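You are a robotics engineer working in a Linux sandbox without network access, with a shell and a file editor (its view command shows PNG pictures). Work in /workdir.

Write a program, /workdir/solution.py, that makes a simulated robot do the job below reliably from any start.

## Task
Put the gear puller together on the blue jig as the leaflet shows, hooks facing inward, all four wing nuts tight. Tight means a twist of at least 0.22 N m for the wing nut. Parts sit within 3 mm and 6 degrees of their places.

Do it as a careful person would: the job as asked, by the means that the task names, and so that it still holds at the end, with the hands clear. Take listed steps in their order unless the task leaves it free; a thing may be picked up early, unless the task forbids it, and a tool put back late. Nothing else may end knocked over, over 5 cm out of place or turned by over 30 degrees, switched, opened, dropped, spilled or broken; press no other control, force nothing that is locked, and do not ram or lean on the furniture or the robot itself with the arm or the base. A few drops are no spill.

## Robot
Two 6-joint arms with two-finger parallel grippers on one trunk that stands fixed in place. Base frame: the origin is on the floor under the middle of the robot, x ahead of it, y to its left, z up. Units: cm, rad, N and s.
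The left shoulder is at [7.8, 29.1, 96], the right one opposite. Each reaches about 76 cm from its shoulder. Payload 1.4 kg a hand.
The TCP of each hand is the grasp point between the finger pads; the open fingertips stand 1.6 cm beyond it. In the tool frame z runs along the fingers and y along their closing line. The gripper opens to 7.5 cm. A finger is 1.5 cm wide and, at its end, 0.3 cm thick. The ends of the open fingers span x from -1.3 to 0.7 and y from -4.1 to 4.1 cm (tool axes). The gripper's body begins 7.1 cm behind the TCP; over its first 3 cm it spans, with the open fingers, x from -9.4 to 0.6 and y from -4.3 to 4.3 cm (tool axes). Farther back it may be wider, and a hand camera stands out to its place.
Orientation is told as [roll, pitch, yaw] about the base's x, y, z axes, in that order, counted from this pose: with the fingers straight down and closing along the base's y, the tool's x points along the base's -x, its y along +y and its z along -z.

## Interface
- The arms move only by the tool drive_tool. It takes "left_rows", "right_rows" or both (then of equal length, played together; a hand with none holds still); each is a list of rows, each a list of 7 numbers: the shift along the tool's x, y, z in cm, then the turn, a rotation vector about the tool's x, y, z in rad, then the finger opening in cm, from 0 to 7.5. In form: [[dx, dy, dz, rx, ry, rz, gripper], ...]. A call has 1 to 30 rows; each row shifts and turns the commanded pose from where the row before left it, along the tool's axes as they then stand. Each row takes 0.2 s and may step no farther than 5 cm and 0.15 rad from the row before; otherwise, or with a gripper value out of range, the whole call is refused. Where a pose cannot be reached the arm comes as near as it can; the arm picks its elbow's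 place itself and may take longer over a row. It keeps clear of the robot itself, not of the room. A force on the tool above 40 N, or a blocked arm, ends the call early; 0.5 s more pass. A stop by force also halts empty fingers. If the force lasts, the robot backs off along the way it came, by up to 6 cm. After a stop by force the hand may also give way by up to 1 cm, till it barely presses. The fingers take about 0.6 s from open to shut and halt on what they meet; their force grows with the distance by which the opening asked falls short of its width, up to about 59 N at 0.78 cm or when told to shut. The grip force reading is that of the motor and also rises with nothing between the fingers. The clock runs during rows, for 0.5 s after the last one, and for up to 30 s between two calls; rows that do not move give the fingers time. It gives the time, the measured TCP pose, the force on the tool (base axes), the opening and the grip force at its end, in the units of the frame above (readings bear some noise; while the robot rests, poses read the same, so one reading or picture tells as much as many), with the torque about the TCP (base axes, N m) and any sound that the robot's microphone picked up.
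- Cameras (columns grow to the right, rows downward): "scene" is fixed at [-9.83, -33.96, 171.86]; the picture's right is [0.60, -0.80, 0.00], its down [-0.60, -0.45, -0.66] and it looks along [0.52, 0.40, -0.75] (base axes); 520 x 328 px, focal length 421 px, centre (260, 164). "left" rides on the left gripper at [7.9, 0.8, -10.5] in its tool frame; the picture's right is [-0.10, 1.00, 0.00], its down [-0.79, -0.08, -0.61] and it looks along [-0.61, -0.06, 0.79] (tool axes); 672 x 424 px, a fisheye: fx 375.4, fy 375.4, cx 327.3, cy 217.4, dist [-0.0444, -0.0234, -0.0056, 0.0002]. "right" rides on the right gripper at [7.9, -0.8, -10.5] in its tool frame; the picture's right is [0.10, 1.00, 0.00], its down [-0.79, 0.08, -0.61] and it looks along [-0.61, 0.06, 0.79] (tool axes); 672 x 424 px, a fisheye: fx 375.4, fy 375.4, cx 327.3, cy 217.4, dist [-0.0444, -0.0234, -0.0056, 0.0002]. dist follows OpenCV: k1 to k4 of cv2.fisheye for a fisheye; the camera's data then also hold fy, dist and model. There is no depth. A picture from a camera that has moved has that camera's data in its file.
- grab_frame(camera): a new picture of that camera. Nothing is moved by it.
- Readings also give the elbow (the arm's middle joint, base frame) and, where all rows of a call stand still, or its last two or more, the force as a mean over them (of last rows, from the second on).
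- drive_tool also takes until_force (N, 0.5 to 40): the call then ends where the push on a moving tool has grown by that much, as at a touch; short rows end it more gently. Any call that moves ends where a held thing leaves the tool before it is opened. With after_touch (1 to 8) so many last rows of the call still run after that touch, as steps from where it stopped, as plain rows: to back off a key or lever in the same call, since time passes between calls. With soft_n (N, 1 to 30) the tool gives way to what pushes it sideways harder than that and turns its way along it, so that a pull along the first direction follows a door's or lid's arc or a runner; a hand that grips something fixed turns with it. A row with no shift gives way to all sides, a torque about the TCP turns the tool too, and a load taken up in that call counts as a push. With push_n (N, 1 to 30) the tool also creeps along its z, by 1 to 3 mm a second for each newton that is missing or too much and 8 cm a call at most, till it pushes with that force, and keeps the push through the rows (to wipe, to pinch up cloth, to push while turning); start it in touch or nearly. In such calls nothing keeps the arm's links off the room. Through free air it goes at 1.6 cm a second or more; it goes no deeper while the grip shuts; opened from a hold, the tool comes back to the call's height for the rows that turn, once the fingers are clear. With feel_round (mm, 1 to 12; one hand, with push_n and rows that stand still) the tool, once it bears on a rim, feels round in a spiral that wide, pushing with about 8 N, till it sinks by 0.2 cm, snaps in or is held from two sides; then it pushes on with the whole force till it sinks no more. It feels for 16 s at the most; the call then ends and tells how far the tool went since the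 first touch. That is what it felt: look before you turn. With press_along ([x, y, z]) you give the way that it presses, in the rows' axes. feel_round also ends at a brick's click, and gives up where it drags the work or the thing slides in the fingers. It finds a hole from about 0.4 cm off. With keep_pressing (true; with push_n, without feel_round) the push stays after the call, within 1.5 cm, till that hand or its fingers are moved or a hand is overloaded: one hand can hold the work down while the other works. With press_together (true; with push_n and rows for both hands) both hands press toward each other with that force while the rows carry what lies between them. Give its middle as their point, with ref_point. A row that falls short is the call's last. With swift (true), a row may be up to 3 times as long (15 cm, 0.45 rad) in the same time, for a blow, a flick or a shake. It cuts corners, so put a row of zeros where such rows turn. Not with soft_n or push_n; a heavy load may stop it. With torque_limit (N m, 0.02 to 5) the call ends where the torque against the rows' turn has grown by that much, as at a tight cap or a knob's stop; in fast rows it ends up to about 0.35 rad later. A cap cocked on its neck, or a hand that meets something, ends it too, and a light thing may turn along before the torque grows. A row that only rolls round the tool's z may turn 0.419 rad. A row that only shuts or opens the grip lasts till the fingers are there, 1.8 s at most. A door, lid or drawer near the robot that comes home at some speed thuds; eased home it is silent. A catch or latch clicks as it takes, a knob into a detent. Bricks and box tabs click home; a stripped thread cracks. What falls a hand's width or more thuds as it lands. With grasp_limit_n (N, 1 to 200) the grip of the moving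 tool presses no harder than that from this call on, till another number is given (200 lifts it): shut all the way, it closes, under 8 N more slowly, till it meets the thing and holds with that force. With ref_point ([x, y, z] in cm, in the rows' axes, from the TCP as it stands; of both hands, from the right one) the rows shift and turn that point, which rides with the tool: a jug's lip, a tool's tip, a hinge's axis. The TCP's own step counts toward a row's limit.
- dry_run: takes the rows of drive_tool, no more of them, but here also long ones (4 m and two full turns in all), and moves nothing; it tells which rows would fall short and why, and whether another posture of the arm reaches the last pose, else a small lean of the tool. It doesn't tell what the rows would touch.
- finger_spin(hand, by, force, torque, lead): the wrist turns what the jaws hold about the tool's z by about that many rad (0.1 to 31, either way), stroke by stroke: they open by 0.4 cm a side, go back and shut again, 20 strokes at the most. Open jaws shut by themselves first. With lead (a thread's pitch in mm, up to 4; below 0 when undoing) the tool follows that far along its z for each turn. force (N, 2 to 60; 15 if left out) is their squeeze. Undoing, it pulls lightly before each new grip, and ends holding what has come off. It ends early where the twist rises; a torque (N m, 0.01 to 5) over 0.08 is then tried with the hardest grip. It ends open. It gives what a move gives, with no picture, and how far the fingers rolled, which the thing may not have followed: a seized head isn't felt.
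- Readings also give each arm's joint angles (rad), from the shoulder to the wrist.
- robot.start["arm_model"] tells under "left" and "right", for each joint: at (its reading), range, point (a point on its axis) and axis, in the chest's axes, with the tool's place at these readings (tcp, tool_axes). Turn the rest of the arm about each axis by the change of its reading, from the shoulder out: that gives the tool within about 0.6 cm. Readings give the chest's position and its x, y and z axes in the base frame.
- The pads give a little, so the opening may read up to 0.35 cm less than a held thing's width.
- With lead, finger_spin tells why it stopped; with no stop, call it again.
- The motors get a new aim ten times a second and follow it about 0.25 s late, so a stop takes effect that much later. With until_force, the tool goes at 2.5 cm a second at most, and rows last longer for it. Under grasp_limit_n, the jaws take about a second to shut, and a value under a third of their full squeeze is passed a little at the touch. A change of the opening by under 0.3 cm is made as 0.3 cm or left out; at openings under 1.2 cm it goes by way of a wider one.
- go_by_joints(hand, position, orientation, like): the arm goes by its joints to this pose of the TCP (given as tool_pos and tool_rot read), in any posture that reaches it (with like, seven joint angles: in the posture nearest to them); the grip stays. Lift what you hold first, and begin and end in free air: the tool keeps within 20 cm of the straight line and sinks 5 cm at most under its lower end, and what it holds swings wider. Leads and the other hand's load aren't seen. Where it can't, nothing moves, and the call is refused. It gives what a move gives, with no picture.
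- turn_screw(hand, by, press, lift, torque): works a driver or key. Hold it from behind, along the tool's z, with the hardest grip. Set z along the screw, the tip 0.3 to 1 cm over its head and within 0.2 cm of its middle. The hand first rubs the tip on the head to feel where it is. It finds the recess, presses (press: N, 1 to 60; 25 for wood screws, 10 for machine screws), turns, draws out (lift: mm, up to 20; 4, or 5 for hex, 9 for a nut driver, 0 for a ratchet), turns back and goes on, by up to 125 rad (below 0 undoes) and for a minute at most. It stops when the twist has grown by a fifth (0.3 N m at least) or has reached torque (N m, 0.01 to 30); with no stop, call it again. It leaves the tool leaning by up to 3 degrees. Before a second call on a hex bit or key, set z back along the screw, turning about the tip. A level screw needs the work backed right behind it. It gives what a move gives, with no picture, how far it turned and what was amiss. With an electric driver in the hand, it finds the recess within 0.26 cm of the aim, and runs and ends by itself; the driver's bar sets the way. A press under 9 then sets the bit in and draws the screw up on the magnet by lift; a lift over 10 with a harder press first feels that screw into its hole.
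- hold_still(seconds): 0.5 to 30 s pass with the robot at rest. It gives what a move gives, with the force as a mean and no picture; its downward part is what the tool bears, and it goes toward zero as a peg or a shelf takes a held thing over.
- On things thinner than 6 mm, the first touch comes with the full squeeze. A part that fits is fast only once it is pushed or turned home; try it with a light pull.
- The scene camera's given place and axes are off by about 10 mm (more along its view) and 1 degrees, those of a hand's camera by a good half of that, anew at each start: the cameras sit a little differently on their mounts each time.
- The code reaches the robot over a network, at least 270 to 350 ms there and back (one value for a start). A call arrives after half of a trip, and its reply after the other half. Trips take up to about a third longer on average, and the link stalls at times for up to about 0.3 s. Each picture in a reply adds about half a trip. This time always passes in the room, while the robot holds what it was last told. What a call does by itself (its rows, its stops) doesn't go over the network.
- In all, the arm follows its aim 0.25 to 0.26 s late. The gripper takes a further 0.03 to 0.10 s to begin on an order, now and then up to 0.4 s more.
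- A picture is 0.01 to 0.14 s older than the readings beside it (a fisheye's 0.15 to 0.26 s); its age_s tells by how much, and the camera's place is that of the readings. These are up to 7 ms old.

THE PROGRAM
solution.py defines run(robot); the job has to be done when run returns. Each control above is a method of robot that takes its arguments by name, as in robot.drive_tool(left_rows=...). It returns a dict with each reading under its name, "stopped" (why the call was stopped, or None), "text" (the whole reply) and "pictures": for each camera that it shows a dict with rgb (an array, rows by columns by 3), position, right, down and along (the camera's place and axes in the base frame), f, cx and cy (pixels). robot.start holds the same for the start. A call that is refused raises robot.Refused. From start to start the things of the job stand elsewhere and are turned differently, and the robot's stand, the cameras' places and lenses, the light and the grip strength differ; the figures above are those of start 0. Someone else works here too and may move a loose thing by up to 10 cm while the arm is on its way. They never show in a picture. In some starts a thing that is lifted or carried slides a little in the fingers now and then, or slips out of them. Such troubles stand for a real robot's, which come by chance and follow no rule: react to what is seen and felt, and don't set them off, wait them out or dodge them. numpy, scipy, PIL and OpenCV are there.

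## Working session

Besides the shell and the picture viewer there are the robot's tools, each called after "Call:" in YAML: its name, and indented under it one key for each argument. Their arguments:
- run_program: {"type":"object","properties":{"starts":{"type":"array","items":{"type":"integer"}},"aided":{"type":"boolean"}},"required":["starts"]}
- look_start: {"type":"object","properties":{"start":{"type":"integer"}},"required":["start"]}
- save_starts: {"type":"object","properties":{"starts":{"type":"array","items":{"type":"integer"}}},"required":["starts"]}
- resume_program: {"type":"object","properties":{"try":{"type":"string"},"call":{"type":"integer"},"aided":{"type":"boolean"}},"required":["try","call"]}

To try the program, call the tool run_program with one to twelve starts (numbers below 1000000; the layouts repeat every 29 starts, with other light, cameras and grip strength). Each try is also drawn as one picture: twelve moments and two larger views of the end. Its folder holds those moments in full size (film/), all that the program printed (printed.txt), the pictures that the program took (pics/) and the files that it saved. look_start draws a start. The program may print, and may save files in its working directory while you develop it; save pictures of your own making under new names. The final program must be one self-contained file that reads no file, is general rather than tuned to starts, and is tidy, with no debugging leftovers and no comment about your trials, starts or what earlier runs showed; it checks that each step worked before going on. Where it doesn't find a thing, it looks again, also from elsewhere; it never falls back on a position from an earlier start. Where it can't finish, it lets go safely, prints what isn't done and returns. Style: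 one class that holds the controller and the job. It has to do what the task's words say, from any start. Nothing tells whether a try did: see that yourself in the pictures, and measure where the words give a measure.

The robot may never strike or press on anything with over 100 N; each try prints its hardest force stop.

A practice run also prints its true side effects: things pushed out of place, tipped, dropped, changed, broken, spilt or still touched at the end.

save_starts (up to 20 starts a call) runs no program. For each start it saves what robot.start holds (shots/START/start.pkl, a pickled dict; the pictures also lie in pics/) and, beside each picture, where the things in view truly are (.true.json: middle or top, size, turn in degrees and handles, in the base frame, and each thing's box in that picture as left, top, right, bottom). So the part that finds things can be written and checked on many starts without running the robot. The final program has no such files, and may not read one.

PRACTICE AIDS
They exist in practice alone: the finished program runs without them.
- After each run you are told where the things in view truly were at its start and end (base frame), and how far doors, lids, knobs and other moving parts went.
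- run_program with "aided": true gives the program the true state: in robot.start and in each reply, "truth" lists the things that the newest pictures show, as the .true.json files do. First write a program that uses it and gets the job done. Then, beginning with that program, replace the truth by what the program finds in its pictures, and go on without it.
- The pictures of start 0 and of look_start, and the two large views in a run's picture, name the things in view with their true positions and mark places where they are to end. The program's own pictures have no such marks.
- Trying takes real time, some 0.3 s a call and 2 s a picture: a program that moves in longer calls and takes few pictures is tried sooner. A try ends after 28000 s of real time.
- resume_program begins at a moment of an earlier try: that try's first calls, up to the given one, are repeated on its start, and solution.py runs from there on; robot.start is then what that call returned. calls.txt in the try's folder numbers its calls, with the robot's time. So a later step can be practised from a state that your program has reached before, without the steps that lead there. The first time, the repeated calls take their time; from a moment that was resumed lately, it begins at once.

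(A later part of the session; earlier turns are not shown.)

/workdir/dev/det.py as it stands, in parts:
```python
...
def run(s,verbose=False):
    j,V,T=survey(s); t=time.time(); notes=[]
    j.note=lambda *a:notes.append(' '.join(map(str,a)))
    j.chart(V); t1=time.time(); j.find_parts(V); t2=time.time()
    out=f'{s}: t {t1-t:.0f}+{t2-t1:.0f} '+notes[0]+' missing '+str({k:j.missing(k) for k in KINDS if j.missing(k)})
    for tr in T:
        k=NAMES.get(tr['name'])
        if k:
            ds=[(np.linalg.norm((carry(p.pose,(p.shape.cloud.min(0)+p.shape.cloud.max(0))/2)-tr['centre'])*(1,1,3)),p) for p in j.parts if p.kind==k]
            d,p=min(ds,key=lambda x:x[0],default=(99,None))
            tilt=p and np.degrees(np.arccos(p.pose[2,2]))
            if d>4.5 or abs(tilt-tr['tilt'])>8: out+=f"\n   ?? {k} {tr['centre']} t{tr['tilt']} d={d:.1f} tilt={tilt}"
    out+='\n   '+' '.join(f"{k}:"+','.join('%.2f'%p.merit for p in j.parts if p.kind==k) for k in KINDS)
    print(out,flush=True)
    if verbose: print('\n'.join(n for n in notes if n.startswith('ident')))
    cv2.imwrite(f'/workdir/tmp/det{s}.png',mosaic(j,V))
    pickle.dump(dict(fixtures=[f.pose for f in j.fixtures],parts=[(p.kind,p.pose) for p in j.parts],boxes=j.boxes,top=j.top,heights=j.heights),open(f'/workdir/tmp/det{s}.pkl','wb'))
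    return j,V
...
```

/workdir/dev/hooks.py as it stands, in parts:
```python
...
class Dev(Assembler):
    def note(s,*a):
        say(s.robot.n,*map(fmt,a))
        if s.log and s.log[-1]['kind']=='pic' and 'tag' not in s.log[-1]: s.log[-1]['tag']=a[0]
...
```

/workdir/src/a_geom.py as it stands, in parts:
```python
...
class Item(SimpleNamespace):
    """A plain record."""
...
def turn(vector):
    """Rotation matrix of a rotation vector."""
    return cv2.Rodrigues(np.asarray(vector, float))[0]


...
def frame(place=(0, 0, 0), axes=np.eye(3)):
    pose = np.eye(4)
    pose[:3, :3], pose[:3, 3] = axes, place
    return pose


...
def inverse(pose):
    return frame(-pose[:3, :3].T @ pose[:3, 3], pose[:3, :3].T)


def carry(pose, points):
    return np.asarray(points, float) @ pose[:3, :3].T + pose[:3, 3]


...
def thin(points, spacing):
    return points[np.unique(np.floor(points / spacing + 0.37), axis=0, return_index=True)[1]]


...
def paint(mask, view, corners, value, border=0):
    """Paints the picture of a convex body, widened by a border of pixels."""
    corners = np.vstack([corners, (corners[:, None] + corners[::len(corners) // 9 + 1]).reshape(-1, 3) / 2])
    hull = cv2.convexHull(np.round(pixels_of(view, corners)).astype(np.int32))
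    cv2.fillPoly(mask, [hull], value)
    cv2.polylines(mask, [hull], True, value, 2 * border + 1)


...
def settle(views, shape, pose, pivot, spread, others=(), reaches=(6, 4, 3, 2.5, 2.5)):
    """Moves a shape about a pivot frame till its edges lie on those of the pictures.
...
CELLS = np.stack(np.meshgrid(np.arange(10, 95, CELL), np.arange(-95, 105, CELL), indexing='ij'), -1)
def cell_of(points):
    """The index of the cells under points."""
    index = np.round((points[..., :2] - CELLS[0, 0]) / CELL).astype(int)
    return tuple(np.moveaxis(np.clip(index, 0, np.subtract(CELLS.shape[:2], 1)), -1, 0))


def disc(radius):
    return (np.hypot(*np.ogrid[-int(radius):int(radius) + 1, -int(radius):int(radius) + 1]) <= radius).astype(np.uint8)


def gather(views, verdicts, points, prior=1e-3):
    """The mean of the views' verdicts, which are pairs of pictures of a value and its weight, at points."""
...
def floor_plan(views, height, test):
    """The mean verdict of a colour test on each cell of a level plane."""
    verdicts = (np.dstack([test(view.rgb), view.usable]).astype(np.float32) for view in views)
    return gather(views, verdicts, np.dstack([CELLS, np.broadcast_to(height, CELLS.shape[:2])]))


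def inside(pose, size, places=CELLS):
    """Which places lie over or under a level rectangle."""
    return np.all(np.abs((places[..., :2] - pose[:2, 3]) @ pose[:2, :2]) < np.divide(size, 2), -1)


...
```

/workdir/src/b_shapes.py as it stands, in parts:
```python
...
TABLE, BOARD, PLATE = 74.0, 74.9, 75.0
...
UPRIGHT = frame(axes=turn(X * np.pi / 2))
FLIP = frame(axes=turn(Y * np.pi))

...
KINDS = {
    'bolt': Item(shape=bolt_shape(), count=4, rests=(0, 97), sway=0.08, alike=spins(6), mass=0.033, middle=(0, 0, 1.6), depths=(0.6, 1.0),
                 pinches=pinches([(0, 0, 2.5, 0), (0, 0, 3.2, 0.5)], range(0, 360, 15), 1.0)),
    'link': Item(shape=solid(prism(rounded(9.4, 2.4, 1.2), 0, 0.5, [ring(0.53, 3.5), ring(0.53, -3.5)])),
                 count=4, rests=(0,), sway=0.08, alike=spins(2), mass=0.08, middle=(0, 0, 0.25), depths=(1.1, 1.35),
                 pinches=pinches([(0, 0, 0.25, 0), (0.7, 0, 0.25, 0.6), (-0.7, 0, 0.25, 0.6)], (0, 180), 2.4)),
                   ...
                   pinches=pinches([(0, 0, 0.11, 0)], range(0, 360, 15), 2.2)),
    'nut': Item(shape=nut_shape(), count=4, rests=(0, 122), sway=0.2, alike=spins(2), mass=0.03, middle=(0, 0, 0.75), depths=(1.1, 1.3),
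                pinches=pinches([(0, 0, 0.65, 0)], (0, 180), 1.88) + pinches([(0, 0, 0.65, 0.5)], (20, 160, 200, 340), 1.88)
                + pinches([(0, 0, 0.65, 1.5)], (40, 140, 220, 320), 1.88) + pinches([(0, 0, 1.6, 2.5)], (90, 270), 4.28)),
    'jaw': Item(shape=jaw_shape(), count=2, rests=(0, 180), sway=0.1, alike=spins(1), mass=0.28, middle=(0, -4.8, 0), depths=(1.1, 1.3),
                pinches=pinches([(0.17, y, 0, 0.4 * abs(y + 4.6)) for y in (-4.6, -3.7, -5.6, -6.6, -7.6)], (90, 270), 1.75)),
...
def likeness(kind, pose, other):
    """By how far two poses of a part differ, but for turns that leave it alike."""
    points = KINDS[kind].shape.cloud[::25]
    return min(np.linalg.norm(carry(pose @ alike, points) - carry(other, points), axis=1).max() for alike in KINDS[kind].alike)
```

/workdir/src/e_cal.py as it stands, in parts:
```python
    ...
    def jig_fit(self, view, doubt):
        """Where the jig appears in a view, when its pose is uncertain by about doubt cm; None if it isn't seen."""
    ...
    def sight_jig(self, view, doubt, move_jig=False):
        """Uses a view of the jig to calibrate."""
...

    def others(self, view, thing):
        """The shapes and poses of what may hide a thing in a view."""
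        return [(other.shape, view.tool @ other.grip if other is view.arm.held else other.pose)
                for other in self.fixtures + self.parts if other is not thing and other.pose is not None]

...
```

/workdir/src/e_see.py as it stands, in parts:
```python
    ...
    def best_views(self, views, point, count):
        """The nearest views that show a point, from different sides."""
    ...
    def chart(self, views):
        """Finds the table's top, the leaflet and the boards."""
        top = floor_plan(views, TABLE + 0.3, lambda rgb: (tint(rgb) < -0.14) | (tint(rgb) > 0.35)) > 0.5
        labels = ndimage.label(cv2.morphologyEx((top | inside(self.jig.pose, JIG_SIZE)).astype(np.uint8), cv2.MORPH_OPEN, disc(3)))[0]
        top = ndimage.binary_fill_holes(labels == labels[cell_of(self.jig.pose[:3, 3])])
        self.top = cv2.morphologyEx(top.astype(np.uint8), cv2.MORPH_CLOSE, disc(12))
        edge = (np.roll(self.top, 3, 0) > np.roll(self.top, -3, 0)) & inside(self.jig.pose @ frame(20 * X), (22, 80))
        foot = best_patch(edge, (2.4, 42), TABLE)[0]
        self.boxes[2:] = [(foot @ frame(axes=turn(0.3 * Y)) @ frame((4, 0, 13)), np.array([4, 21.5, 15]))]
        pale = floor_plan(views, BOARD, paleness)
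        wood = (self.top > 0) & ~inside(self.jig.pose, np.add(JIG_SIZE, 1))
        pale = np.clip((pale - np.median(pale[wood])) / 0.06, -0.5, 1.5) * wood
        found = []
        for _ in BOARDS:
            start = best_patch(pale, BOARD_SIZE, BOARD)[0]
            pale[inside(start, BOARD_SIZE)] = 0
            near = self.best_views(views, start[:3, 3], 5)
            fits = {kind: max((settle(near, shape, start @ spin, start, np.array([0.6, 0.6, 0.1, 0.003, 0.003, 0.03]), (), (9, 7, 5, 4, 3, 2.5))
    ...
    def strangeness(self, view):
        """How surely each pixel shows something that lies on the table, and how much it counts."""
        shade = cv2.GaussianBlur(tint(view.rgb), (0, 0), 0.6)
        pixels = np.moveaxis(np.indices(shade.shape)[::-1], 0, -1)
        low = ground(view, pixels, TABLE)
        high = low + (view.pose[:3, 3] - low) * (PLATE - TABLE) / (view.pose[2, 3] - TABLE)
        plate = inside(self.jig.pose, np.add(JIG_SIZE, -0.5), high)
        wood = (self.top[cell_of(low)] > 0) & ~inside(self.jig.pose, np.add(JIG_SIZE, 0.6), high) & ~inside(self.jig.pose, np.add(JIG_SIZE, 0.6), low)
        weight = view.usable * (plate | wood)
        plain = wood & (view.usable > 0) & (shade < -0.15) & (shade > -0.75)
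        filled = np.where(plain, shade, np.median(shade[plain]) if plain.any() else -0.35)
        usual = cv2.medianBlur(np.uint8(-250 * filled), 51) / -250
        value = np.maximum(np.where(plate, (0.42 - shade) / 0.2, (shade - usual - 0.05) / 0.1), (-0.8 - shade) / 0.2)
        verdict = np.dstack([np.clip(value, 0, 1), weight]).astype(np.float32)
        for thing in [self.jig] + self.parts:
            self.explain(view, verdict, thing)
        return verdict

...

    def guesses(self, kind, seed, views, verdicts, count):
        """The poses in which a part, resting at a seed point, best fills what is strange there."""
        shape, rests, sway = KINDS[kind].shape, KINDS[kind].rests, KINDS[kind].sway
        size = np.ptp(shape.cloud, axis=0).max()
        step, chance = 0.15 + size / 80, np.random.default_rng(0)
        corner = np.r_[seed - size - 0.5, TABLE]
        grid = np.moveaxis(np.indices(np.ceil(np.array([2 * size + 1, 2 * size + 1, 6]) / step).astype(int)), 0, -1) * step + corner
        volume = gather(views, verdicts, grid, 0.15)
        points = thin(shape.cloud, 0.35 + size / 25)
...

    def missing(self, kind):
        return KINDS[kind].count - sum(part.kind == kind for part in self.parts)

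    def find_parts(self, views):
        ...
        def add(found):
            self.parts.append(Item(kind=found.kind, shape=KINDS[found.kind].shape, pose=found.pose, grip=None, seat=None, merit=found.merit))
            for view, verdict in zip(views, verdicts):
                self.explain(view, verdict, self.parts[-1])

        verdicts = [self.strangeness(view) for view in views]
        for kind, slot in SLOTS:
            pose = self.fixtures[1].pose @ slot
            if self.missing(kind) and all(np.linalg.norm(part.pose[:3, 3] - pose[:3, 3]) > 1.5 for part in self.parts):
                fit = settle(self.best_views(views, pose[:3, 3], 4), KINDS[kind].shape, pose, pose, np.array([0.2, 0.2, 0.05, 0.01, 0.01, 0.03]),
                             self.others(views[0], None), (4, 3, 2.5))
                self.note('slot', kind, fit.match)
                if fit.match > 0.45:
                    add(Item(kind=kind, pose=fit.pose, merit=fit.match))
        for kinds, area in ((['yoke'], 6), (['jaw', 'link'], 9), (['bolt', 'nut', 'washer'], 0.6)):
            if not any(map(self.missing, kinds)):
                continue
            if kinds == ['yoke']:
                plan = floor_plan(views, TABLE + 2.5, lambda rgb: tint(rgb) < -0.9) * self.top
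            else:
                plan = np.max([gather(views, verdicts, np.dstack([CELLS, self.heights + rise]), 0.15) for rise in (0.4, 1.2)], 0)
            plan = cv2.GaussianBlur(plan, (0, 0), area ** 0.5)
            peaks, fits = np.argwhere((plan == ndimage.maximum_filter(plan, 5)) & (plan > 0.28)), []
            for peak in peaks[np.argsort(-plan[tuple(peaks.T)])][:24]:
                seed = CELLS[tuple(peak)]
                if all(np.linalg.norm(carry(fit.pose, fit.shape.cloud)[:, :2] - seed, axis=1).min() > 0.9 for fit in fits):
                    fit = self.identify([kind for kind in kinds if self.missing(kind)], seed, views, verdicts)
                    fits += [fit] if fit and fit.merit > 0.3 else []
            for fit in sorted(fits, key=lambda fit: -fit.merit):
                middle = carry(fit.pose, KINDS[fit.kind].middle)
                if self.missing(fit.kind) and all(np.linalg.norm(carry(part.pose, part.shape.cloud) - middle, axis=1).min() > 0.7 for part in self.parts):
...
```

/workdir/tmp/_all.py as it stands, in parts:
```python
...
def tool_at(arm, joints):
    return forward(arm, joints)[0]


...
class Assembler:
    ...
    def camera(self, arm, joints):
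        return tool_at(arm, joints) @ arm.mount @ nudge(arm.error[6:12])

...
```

View /workdir/tmp/a.png

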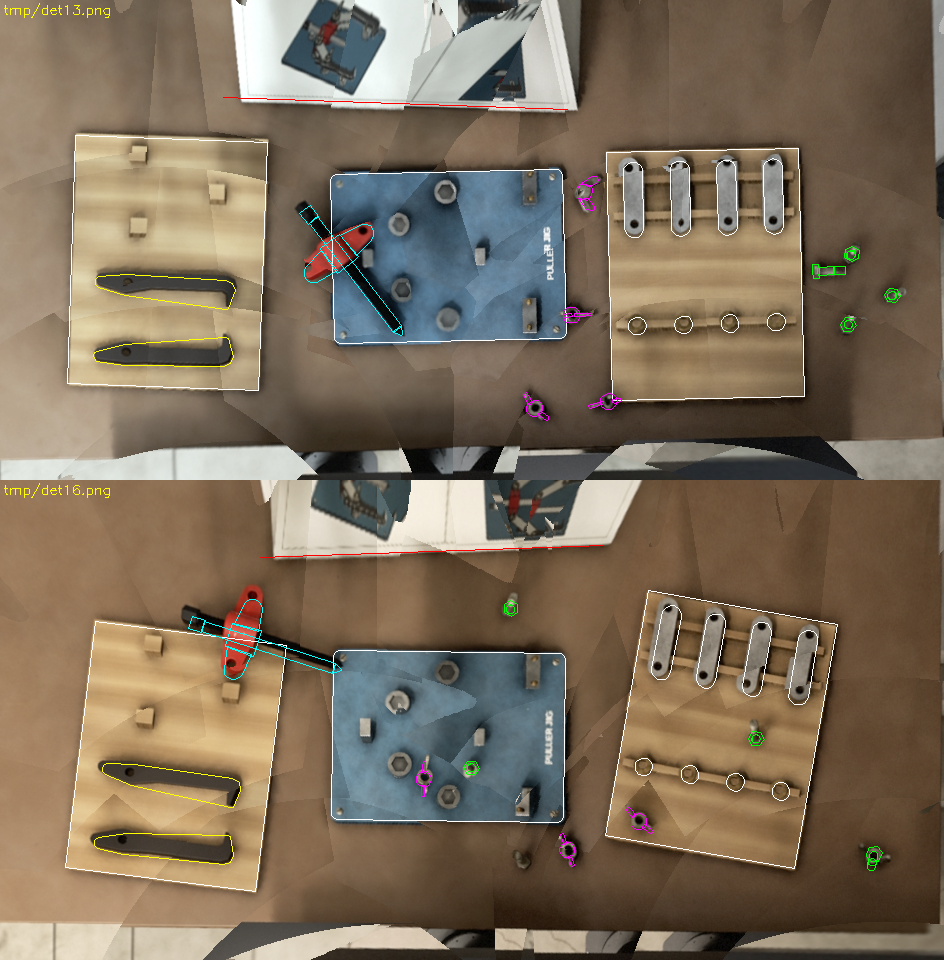

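```bash
cd /workdir; python3 - <<'EOF'
s=open('src/e_see.py').read()
a=s.index("    def guesses("); b=s.index("    def missing(")
s=s[:a]+'''    def guesses(self, kind, seed, views, verdicts):
        """The poses in which a part, resting at a seed point, best fills what is strange there, and how far each may lean."""
        shape, chance, count = KINDS[kind].shape, np.random.default_rng(0), 120
        size = np.ptp(shape.cloud, axis=0).max()
        step, corner = 0.15 + size / 60, np.r_[seed - 0.8 * size - 0.5, TABLE]
        grid = np.moveaxis(np.indices(np.ceil(np.array([1.6 * size + 1, 1.6 * size + 1, 6]) / step).astype(int)), 0, -1)
        volume = gather(views, verdicts, grid * step + corner, 0.15)
        points = thin(shape.cloud, 0.35 + size / 25)
        middle, floor, found = points.mean(0), ndimage.minimum_filter(self.heights, 2), []
        uneven = np.ptp(self.heights[np.linalg.norm(CELLS - seed, axis=-1) < 0.6 * size]) > 0.3
        for rest, sway in product(KINDS[kind].rests, [KINDS[kind].sway] if kind == 'yoke' else [0, KINDS[kind].sway][:1 + uneven]):
            states = np.c_[np.tile(seed, (12, 1)), np.arange(12) * np.pi / 6, np.zeros((12, 2))]
            noise = np.array([0, 0, 0.2, sway, sway * min(1, 6 / size)])
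            for shrink in (1, 1, 0.6, 0.4, 0.25, 0.15):
                tried = (states[:, None] + chance.normal(size=(12, count, 5)) * noise * shrink * (np.arange(count) > 0)[:, None]).reshape(-1, 5)
                axes = Rotation.from_euler('ZYX', tried[:, 2:]).as_matrix() @ rest
                world = (points - middle) @ axes.transpose(0, 2, 1)
                if not noise[0]:
                    tried[:, :2] -= world[np.arange(len(tried)), chance.integers(len(points), size=len(tried)), :2]
                    noise[:2] = 0.25 + size / 25
                world[..., :2] += tried[:, None, :2]
                rise = np.max(floor[cell_of(world)] - world[..., 2], 1)
                world[..., 2] += rise[:, None]
                fill = ndimage.map_coordinates(volume, np.moveaxis((world - corner) / step, -1, 0), order=1).mean(1)
                best = np.arange(12) * count + fill.reshape(12, count).argmax(1)
                states = tried[best]
            poses = []
            for k in best[np.argsort(-fill[best])]:
                pose = frame((*tried[k, :2], rise[k]), axes[k]) @ frame(-middle)
                if len(poses) < 2 and all(likeness(kind, pose, other) > 0.08 * size for other in poses):
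                    poses.append(pose)
                    found.append((fill[k], pose, sway))
        least = max(0.75 * max(fill for fill, _, _ in found), 0.4 if size > 6 else 0.3)
        return [(pose, sway) for fill, pose, sway in found if fill > least]

    def silhouette(self, views, verdicts, shape, pose):
        """The share of a shape's silhouettes that is strange, and that part's mean area less the rest's."""
        strange, whole, shown = 0, 1e-6, 1e-6
        for view, verdict in zip(views, verdicts):
            mask = np.zeros(view.usable.shape, np.uint8)
            for part in shape.prisms:
                paint(mask, view, carry(pose, part.corners), 1)
            value, weight = verdict[cv2.erode(mask, np.ones((2, 2), np.uint8)) > 0].T
            area = (np.linalg.norm(view.pose[:3, 3] - pose[:3, 3]) / view.lens.f) ** 2
            strange, whole, shown = strange + value @ weight * area, whole + weight.sum() * area, shown + weight.sum() / max(len(weight), 1)
        return strange / whole, (strange - 0.5 * (whole - strange)) / shown

    def identify(self, kinds, seed, views, verdicts):
        """The part that best accounts for something strange at a seed point."""
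        def some(point, count):
            chosen = self.best_views(views, point, count)
            return chosen, [verdicts[views.index(view)] for view in chosen]

        wide, fits = some(np.r_[seed, self.heights[cell_of(seed)] + 1], 7), []
        for kind in kinds if len(wide[0]) > 1 else ():
            shape = KINDS[kind].shape
            for pose, sway in self.guesses(kind, seed, *wide):
                pivot, lean = frame(carry(pose, KINDS[kind].middle)), 0.01 + 0.5 * sway
                near = some(pivot[:3, 3], 4)
                fit = settle(near[0], shape, pose, pivot, np.array([0.3, 0.3, 0.1 + lean, lean, lean, 0.3]), self.others(wide[0][0], None),
                             (8, 6, 5, 4, 3, 2.5, 2.5) if shape.radius > 5 else (4, 3, 3, 2.5, 2.5))
                share, area = self.silhouette(*near, shape, fit.pose)
                fits.append(Item(kind=kind, shape=shape, pose=fit.pose, sway=sway, merit=fit.match * min(share + 0.25, 1),
                                 rank=fit.match * max(area, 0) ** 0.7 * (0.9 if sway else 1), match=fit.match, share=share, area=area))
        fits.sort(key=lambda fit: -fit.rank)
        self.note('identify', seed.round(1), ['%s%s t%d m%.2f s%.2f a%.1f r%.2f' % (fit.kind, '*' * (fit.sway > 0), np.degrees(np.arccos(fit.pose[2, 2])), fit.match, fit.share, fit.area, fit.rank) for fit in fits[:4]])
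        return fits[0] if fits else None

'''+s[b:]
s=s.replace("        pale = floor_plan(","        self.top = cv2.erode(self.top, disc(2)) * ~inside(foot @ frame(10 * X), (21, 43.5))\n        pale = floor_plan(")
s=s.replace("        for thing in [self.jig] + self.parts:\n","        paint(verdict, view, carry(self.boxes[2][0], list(product((-4.3, 6), (-21.6, -7, 7, 21.6), (-13, 0, 15)))), (0, 0), 2)\n        for thing in [self.jig] + self.parts:\n")
s=s.replace("grip=None, seat=None, merit=found.merit))","sway=found.sway, grip=None, seat=None, merit=found.merit))")
s=s.replace("add(Item(kind=kind, pose=fit.pose, merit=fit.match))","add(Item(kind=kind, pose=fit.pose, sway=0, merit=fit.match))")
s=s.replace("(plan > 0.28))","(plan > 0.25))")
open('src/e_see.py','w').write(s)
s=open('src/b_shapes.py').read()
s=s.replace("rests=(0, 97), sway=0.08","rests=[STANDING, turn(Y * 1.69)], sway=0.1").replace("rests=(0,)","rests=[STANDING]").replace("rests=(0, 122)","rests=[STANDING, turn(X * 2.13)]").replace("rests=(0, 180)","rests=[STANDING, FLIP[:3, :3]]")
s=s.replace("FLIP = frame","STANDING = np.eye(3)\nFLIP = frame")
open('src/b_shapes.py','w').write(s)
s=open('src/e_cal.py').read()
s=s.replace('''    def others(''','''    def sharpen(self, views):
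        """Calibrates with whatever these views show of the jig, and brings their poses up to date."""
        for view in views:
            view.pose, view.tool = self.camera(view.arm, view.joints), tool_at(view.arm, view.joints)
            if not any(sighting.joints is view.joints for sighting in self.sightings):
                self.sight_jig(view, 0.3, True)
        for view in views:
            view.pose, view.tool = self.camera(view.arm, view.joints), tool_at(view.arm, view.joints)

    def others(''')
open('src/e_cal.py','w').write(s)
s=open('dev/det.py').read()
s=s.replace("    j.chart(V); t1","    for v in V[4:20]:\n        f=j.jig_fit(v,0.3)\n        if f: j.sightings.append(Item(arm=v.arm,joints=v.joints,camera=inverse(f.pose)@v.pose,doubt=f.doubt+np.diag(np.repeat([0.06,0.002],3)**2)))\n    j.sharpen(V); j.chart(V); t1")
s=s.replace("dict(fixtures=","dict(errors=[a.error for a in j.arms],fixtures=").replace("(p.kind,p.pose) for","(p.kind,p.pose,p.sway) for")
s=s.replace("{s}: t {t1-t:.0f}+{t2-t1:.0f} '","{s}: t {t1-t:.0f}+{t2-t1:.0f} n{len(j.sightings)} '")
open('dev/det.py','w').write(s)
EOF
export OMP_NUM_THREADS=1 OPENBLAS_NUM_THREADS=1; (python3 dev/det.py 0 1 2 3 4 5 6 7 8 9 10 11 12 13 > tmp/d1.txt 2>&1 & python3 dev/det.py 14 15 16 17 18 19 20 21 23 25 26 27 28 > tmp/d2.txt 2>&1; wait); cat tmp/d1.txt tmp/d2.txt | sed -E 's/ link:[0-9.,]+ / /'
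```

```text
0: t 3+21 n40 boards [[0.51, 0.54], [0.3, 0.59]] missing {'jaw': 1}
   ?? jaw [25.2, 32.3, 74.6] t0 d=21.7 tilt=179.8335935531994
   bolt:0.72,0.63,0.55,0.55 washer:0.60,0.58,0.68,0.68 nut:0.69,0.59,0.58,0.42 jaw:0.50 yoke:0.72
1: t 3+21 n38 boards [[0.63, 0.69], [0.36, 0.68]] missing {}
   bolt:0.71,0.70,0.68,0.60 washer:0.66,0.67,0.69,0.72 nut:0.63,0.63,0.63,0.58 jaw:0.65,0.63 yoke:0.60
2: t 3+21 n39 boards [[0.6, 0.69], [0.31, 0.57]] missing {}
   bolt:0.75,0.68,0.60,0.42 washer:0.74,0.75,0.76,0.75 nut:0.70,0.61,0.59,0.57 jaw:0.76,0.64 yoke:0.75
3: t 3+23 n37 boards [[0.54, 0.62], [0.29, 0.51]] missing {}
   ?? bolt [67.5, -33.7, 76.0] t0 d=4.7 tilt=0.00603122787681936
   bolt:0.67,0.64,0.53,0.51 washer:0.55,0.58,0.64,0.58 nut:0.65,0.65,0.55,0.48 jaw:0.70,0.63 yoke:0.57
4: t 3+21 n39 boards [[0.55, 0.58], [0.32, 0.57]] missing {}
   bolt:0.68,0.66,0.61,0.55 washer:0.63,0.63,0.71,0.76 nut:0.75,0.70,0.58,0.47 jaw:0.76,0.47 yoke:0.73
5: t 3+22 n39 boards [[0.61, 0.72], [0.35, 0.63]] missing {}
   bolt:0.69,0.66,0.55,0.55 washer:0.73,0.71,0.73,0.73 nut:0.68,0.66,0.58,0.33 jaw:0.76,0.57 yoke:0.77
6: t 3+23 n39 boards [[0.61, 0.68], [0.35, 0.66]] missing {}
   bolt:0.72,0.67,0.66,0.66 washer:0.67,0.69,0.73,0.71 nut:0.69,0.61,0.59,0.58 jaw:0.63,0.62 yoke:0.73
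7: t 3+25 n40 boards [[0.6, 0.65], [0.33, 0.67]] missing {}
   bolt:0.80,0.76,0.71,0.57 washer:0.63,0.67,0.78,0.80 nut:0.75,0.74,0.69,0.68 jaw:0.67,0.64 yoke:0.78
8: t 3+27 n39 boards [[0.51, 0.53], [0.31, 0.55]] missing {}
   bolt:0.72,0.56,0.56,0.53 washer:0.66,0.67,0.66,0.68 nut:0.66,0.63,0.60,0.52 jaw:0.63,0.59 yoke:0.73
9: t 3+24 n38 boards [[0.62, 0.6], [0.31, 0.64]] missing {}
   bolt:0.66,0.62,0.60,0.52 washer:0.73,0.70,0.70,0.70 nut:0.65,0.64,0.63,0.42 jaw:0.55,0.52 yoke:0.66
10: t 3+24 n37 boards [[0.54, 0.6], [0.38, 0.66]] missing {}
   bolt:0.65,0.63,0.62,0.48 washer:0.69,0.59,0.60,0.56 nut:0.68,0.65,0.63,0.36 jaw:0.77,0.55 yoke:0.77
11: t 3+26 n39 boards [[0.65, 0.65], [0.36, 0.69]] missing {}
   bolt:0.65,0.62,0.61,0.58 washer:0.74,0.70,0.77,0.75 nut:0.66,0.61,0.52,0.35 jaw:0.61,0.49 yoke:0.75
12: t 3+24 n38 boards [[0.56, 0.51], [0.28, 0.51]] missing {}
   bolt:0.63,0.63,0.61,0.51 washer:0.60,0.61,0.61,0.63 nut:0.62,0.57,0.54,0.36 jaw:0.66,0.59 yoke:0.76
13: t 2+22 n36 boards [[0.57, 0.59], [0.25, 0.47]] missing {}
   bolt:0.68,0.63,0.57,0.55 washer:0.67,0.74,0.72,0.69 nut:0.63,0.59,0.59,0.56 jaw:0.50,0.44 yoke:0.60
14: t 3+20 n38 boards [[0.62, 0.67], [0.32, 0.55]] missing {}
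   bolt:0.72,0.71,0.61,0.56 washer:0.69,0.78,0.76,0.76 nut:0.78,0.74,0.58,0.57 jaw:0.65,0.54 yoke:0.71
15: t 3+25 n38 boards [[0.56, 0.62], [0.35, 0.73]] missing {'nut': 1}
   ?? bolt [63.6, -49.9, 76.0] t0 d=38.7 tilt=33.851086465412536
   bolt:0.52,0.50,0.40,0.38 washer:0.73,0.68,0.69,0.66 nut:0.54,0.52,0.40 jaw:0.72,0.66 yoke:0.72
16: t 3+28 n38 boards [[0.58, 0.6], [0.33, 0.63]] missing {}
   bolt:0.69,0.68,0.48,0.48 washer:0.59,0.56,0.61,0.57 nut:0.70,0.60,0.60,0.58 jaw:0.58,0.50 yoke:0.67
17: t 3+20 n39 boards [[0.67, 0.71], [0.37, 0.67]] missing {}
   bolt:0.68,0.61,0.57,0.50 washer:0.66,0.66,0.67,0.66 nut:0.74,0.61,0.40,0.37 jaw:0.65,0.63 yoke:0.69
18: t 3+22 n38 boards [[0.63, 0.6], [0.33, 0.58]] missing {}
   bolt:0.69,0.65,0.50,0.45 washer:0.74,0.71,0.74,0.76 nut:0.78,0.76,0.67,0.64 jaw:0.63,0.48 yoke:0.50
19: t 3+21 n35 boards [[0.56, 0.56], [0.28, 0.53]] missing {}
   bolt:0.66,0.65,0.49,0.47 washer:0.66,0.60,0.66,0.67 nut:0.64,0.62,0.50,0.48 jaw:0.53,0.48 yoke:0.58
20: t 3+27 n39 boards [[0.62, 0.63], [0.28, 0.57]] missing {'bolt': 2, 'nut': 1}
   ?? bolt [21.9, 9.7, 76.0] t0 d=23.6 tilt=0.04824419223840106
   ?? bolt [39.6, -24.8, 76.0] t0 d=22.8 tilt=0.03293295960853383
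   ?? nut [23.9, -28.4, 75.1] t0 d=46.6 tilt=0.03714755275773264
   bolt:0.65,0.57 washer:0.65,0.57,0.63,0.60 nut:0.72,0.68,0.64 jaw:0.66,0.61 yoke:0.62
21: t 3+22 n38 boards [[0.59, 0.57], [0.31, 0.52]] missing {}
   bolt:0.59,0.57,0.52,0.51 washer:0.72,0.64,0.68,0.68 nut:0.77,0.71,0.66,0.54 jaw:0.59,0.48 yoke:0.61
23: t 3+28 n39 boards [[0.51, 0.56], [0.28, 0.52]] missing {'bolt': 1}
   ?? bolt [24.4, -30.0, 76.0] t0 d=39.6 tilt=0.12192843161210858
   bolt:0.60,0.56,0.53 washer:0.63,0.65,0.69,0.69 nut:0.70,0.66,0.64,0.49 jaw:0.65,0.58 yoke:0.70
25: t 3+29 n38 boards [[0.52, 0.55], [0.34, 0.63]] missing {}
   ?? jaw [44.1, 24.2, 75.5] t180 d=28.2 tilt=0.3490308074226304
   ?? bolt [32.6, -22.0, 76.0] t0 d=19.5 tilt=0.1864531772249223
   bolt:0.61,0.54,0.53,0.40 washer:0.60,0.62,0.62,0.63 nut:0.68,0.67,0.63,0.60 jaw:0.58,0.57 yoke:0.70
26: t 3+33 n38 boards [[0.64, 0.66], [0.36, 0.65]] missing {'bolt': 2}
   ?? yoke [57.0, 41.4, 76.6] t2 d=1.2 tilt=14.06570645311547
   ?? bolt [26.0, -24.2, 76.0] t0 d=36.4 tilt=0.01433854213429334
   ?? bolt [26.1, -45.0, 76.0] t0 d=47.3 tilt=0.01433854213429334
   bolt:0.62,0.59 washer:0.65,0.66,0.74,0.71 nut:0.69,0.67,0.66,0.43 jaw:0.62,0.51 yoke:0.54
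27: t 3+23 n39 boards [[0.61, 0.62], [0.34, 0.67]] missing {}
   bolt:0.66,0.64,0.57,0.54 washer:0.67,0.64,0.70,0.65 nut:0.73,0.73,0.69,0.65 jaw:0.76,0.64 yoke:0.78
28: t 3+23 n38 boards [[0.61, 0.66], [0.31, 0.61]] missing {}
   bolt:0.59,0.58,0.53,0.52 washer:0.58,0.69,0.73,0.72 nut:0.71,0.65,0.54,0.51 jaw:0.64,0.60 yoke:0.67
```

```bash
cd /workdir; ls -la . src dev; wc -l src/*.py; cat dev/build.sh
```

```text
.:
total 116
drwxr-xr-x 11 agent agent  4096 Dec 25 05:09 .
drwxr-xr-x 22 root  root   4096 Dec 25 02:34 ..
drwxr-xr-x  2 agent agent  4096 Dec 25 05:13 __pycache__
drwxr-xr-x  2 agent agent  4096 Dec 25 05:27 dev
drwxr-xr-x  2 agent agent  4096 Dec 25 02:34 pics
drwxr-xr-x 57 agent agent  4096 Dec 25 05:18 runs
drwxr-xr-x 42 agent agent  4096 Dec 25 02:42 shots
-rw-r--r--  1 agent agent 67715 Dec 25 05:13 solution.py
drwxr-xr-x  2 agent agent  4096 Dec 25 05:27 src
drwxr-xr-x  2 agent agent  4096 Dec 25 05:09 src_ctx3
drwxr-xr-x  3 agent agent  4096 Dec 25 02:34 start0
drwxr-xr-x  2 agent agent  4096 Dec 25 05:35 tmp

dev:
total 136
drwxr-xr-x  2 agent agent 4096 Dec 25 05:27 .
drwxr-xr-x 11 agent agent 4096 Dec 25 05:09 ..
-rw-r--r--  1 agent agent 3105 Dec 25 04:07 aid.py
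-rw-r--r--  1 agent agent 2848 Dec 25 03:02 ba.py
-rw-r--r--  1 agent agent  953 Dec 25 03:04 ba2.py
-rw-r--r--  1 agent agent 2775 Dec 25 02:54 base.py
-rwxr-xr-x  1 agent agent  231 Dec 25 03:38 build.sh
-rw-r--r--  1 agent agent 2973 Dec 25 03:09 cal.py
-rw-r--r--  1 agent agent  696 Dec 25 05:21 data.py
-rw-r--r--  1 agent agent 2854 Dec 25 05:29 det.py
-rw-r--r--  1 agent agent 2748 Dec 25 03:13 e1.py
-rw-r--r--  1 agent agent 1308 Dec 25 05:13 e10.py
-rw-r--r--  1 agent agent 3043 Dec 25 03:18 e2.py
-rw-r--r--  1 agent agent 3823 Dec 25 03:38 e3.py
-rw-r--r--  1 agent agent 2201 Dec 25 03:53 e4.py
-rw-r--r--  1 agent agent 2752 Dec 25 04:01 e5.py
-rw-r--r--  1 agent agent 1607 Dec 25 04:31 e6.py
-rw-r--r--  1 agent agent 2971 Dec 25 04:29 e7.py
-rw-r--r--  1 agent agent 2575 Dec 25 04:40 e8.py
-rw-r--r--  1 agent agent 3134 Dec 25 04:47 e9.py
-rw-r--r--  1 agent agent  956 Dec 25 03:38 fake.py
-rw-r--r--  1 agent agent 2393 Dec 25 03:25 fitshape.py
-rw-r--r--  1 agent agent 1014 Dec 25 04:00 fric.py
-rw-r--r--  1 agent agent 1856 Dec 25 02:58 geo.py
-rw-r--r--  1 agent agent 2252 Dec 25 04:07 hooks.py
-rw-r--r--  1 agent agent 3078 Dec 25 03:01 jigfit.py
-rw-r--r--  1 agent agent 1371 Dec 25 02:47 kin.py
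-rw-r--r--  1 agent agent 1380 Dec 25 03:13 lib.py
-rw-r--r--  1 agent agent  788 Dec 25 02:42 mont.py
-rw-r--r--  1 agent agent 4072 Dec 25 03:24 offcal.py
-rw-r--r--  1 agent agent  296 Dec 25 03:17 show.py
-rw-r--r--  1 agent agent 1099 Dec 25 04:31 steps.py
-rw-r--r--  1 agent agent  750 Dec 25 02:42 truths.py
-rw-r--r--  1 agent agent  383 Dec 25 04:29 zoom.py

src:
total 104
drwxr-xr-x  2 agent agent  4096 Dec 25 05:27 .
drwxr-xr-x 11 agent agent  4096 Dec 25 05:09 ..
-rw-r--r--  1 agent agent 17761 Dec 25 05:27 a_geom.py
-rw-r--r--  1 agent agent  8978 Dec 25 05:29 b_shapes.py
-rw-r--r--  1 agent agent  5178 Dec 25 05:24 c_arm.py
-rw-r--r--  1 agent agent 12324 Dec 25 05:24 d_ctl.py
-rw-r--r--  1 agent agent  6705 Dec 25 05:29 e_cal.py
-rw-r--r--  1 agent agent 12234 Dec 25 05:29 e_see.py
-rw-r--r--  1 agent agent  3335 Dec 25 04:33 f_plan.py
-rw-r--r--  1 agent agent  3214 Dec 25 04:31 g_job.py
-rw-r--r--  1 agent agent  4694 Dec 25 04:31 h_place.py
-rw-r--r--  1 agent agent  1639 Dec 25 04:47 i_nut.py
  375 src/a_geom.py
  157 src/b_shapes.py
   98 src/c_arm.py
  228 src/d_ctl.py
  114 src/e_cal.py
  175 src/e_see.py
   58 src/f_plan.py
   54 src/g_job.py
   80 src/h_place.py
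   26 src/i_nut.py
 1365 total
#!/bin/bash
# usage: build.sh [experiment.py]
cd /workdir
if [ -n "$1" ]; then cat src/[a-y]_*.py dev/hooks.py dev/aid.py $1 > solution.py; else cat src/*.py > solution.py; fi
python3 -m py_compile solution.py && wc -l solution.py
```

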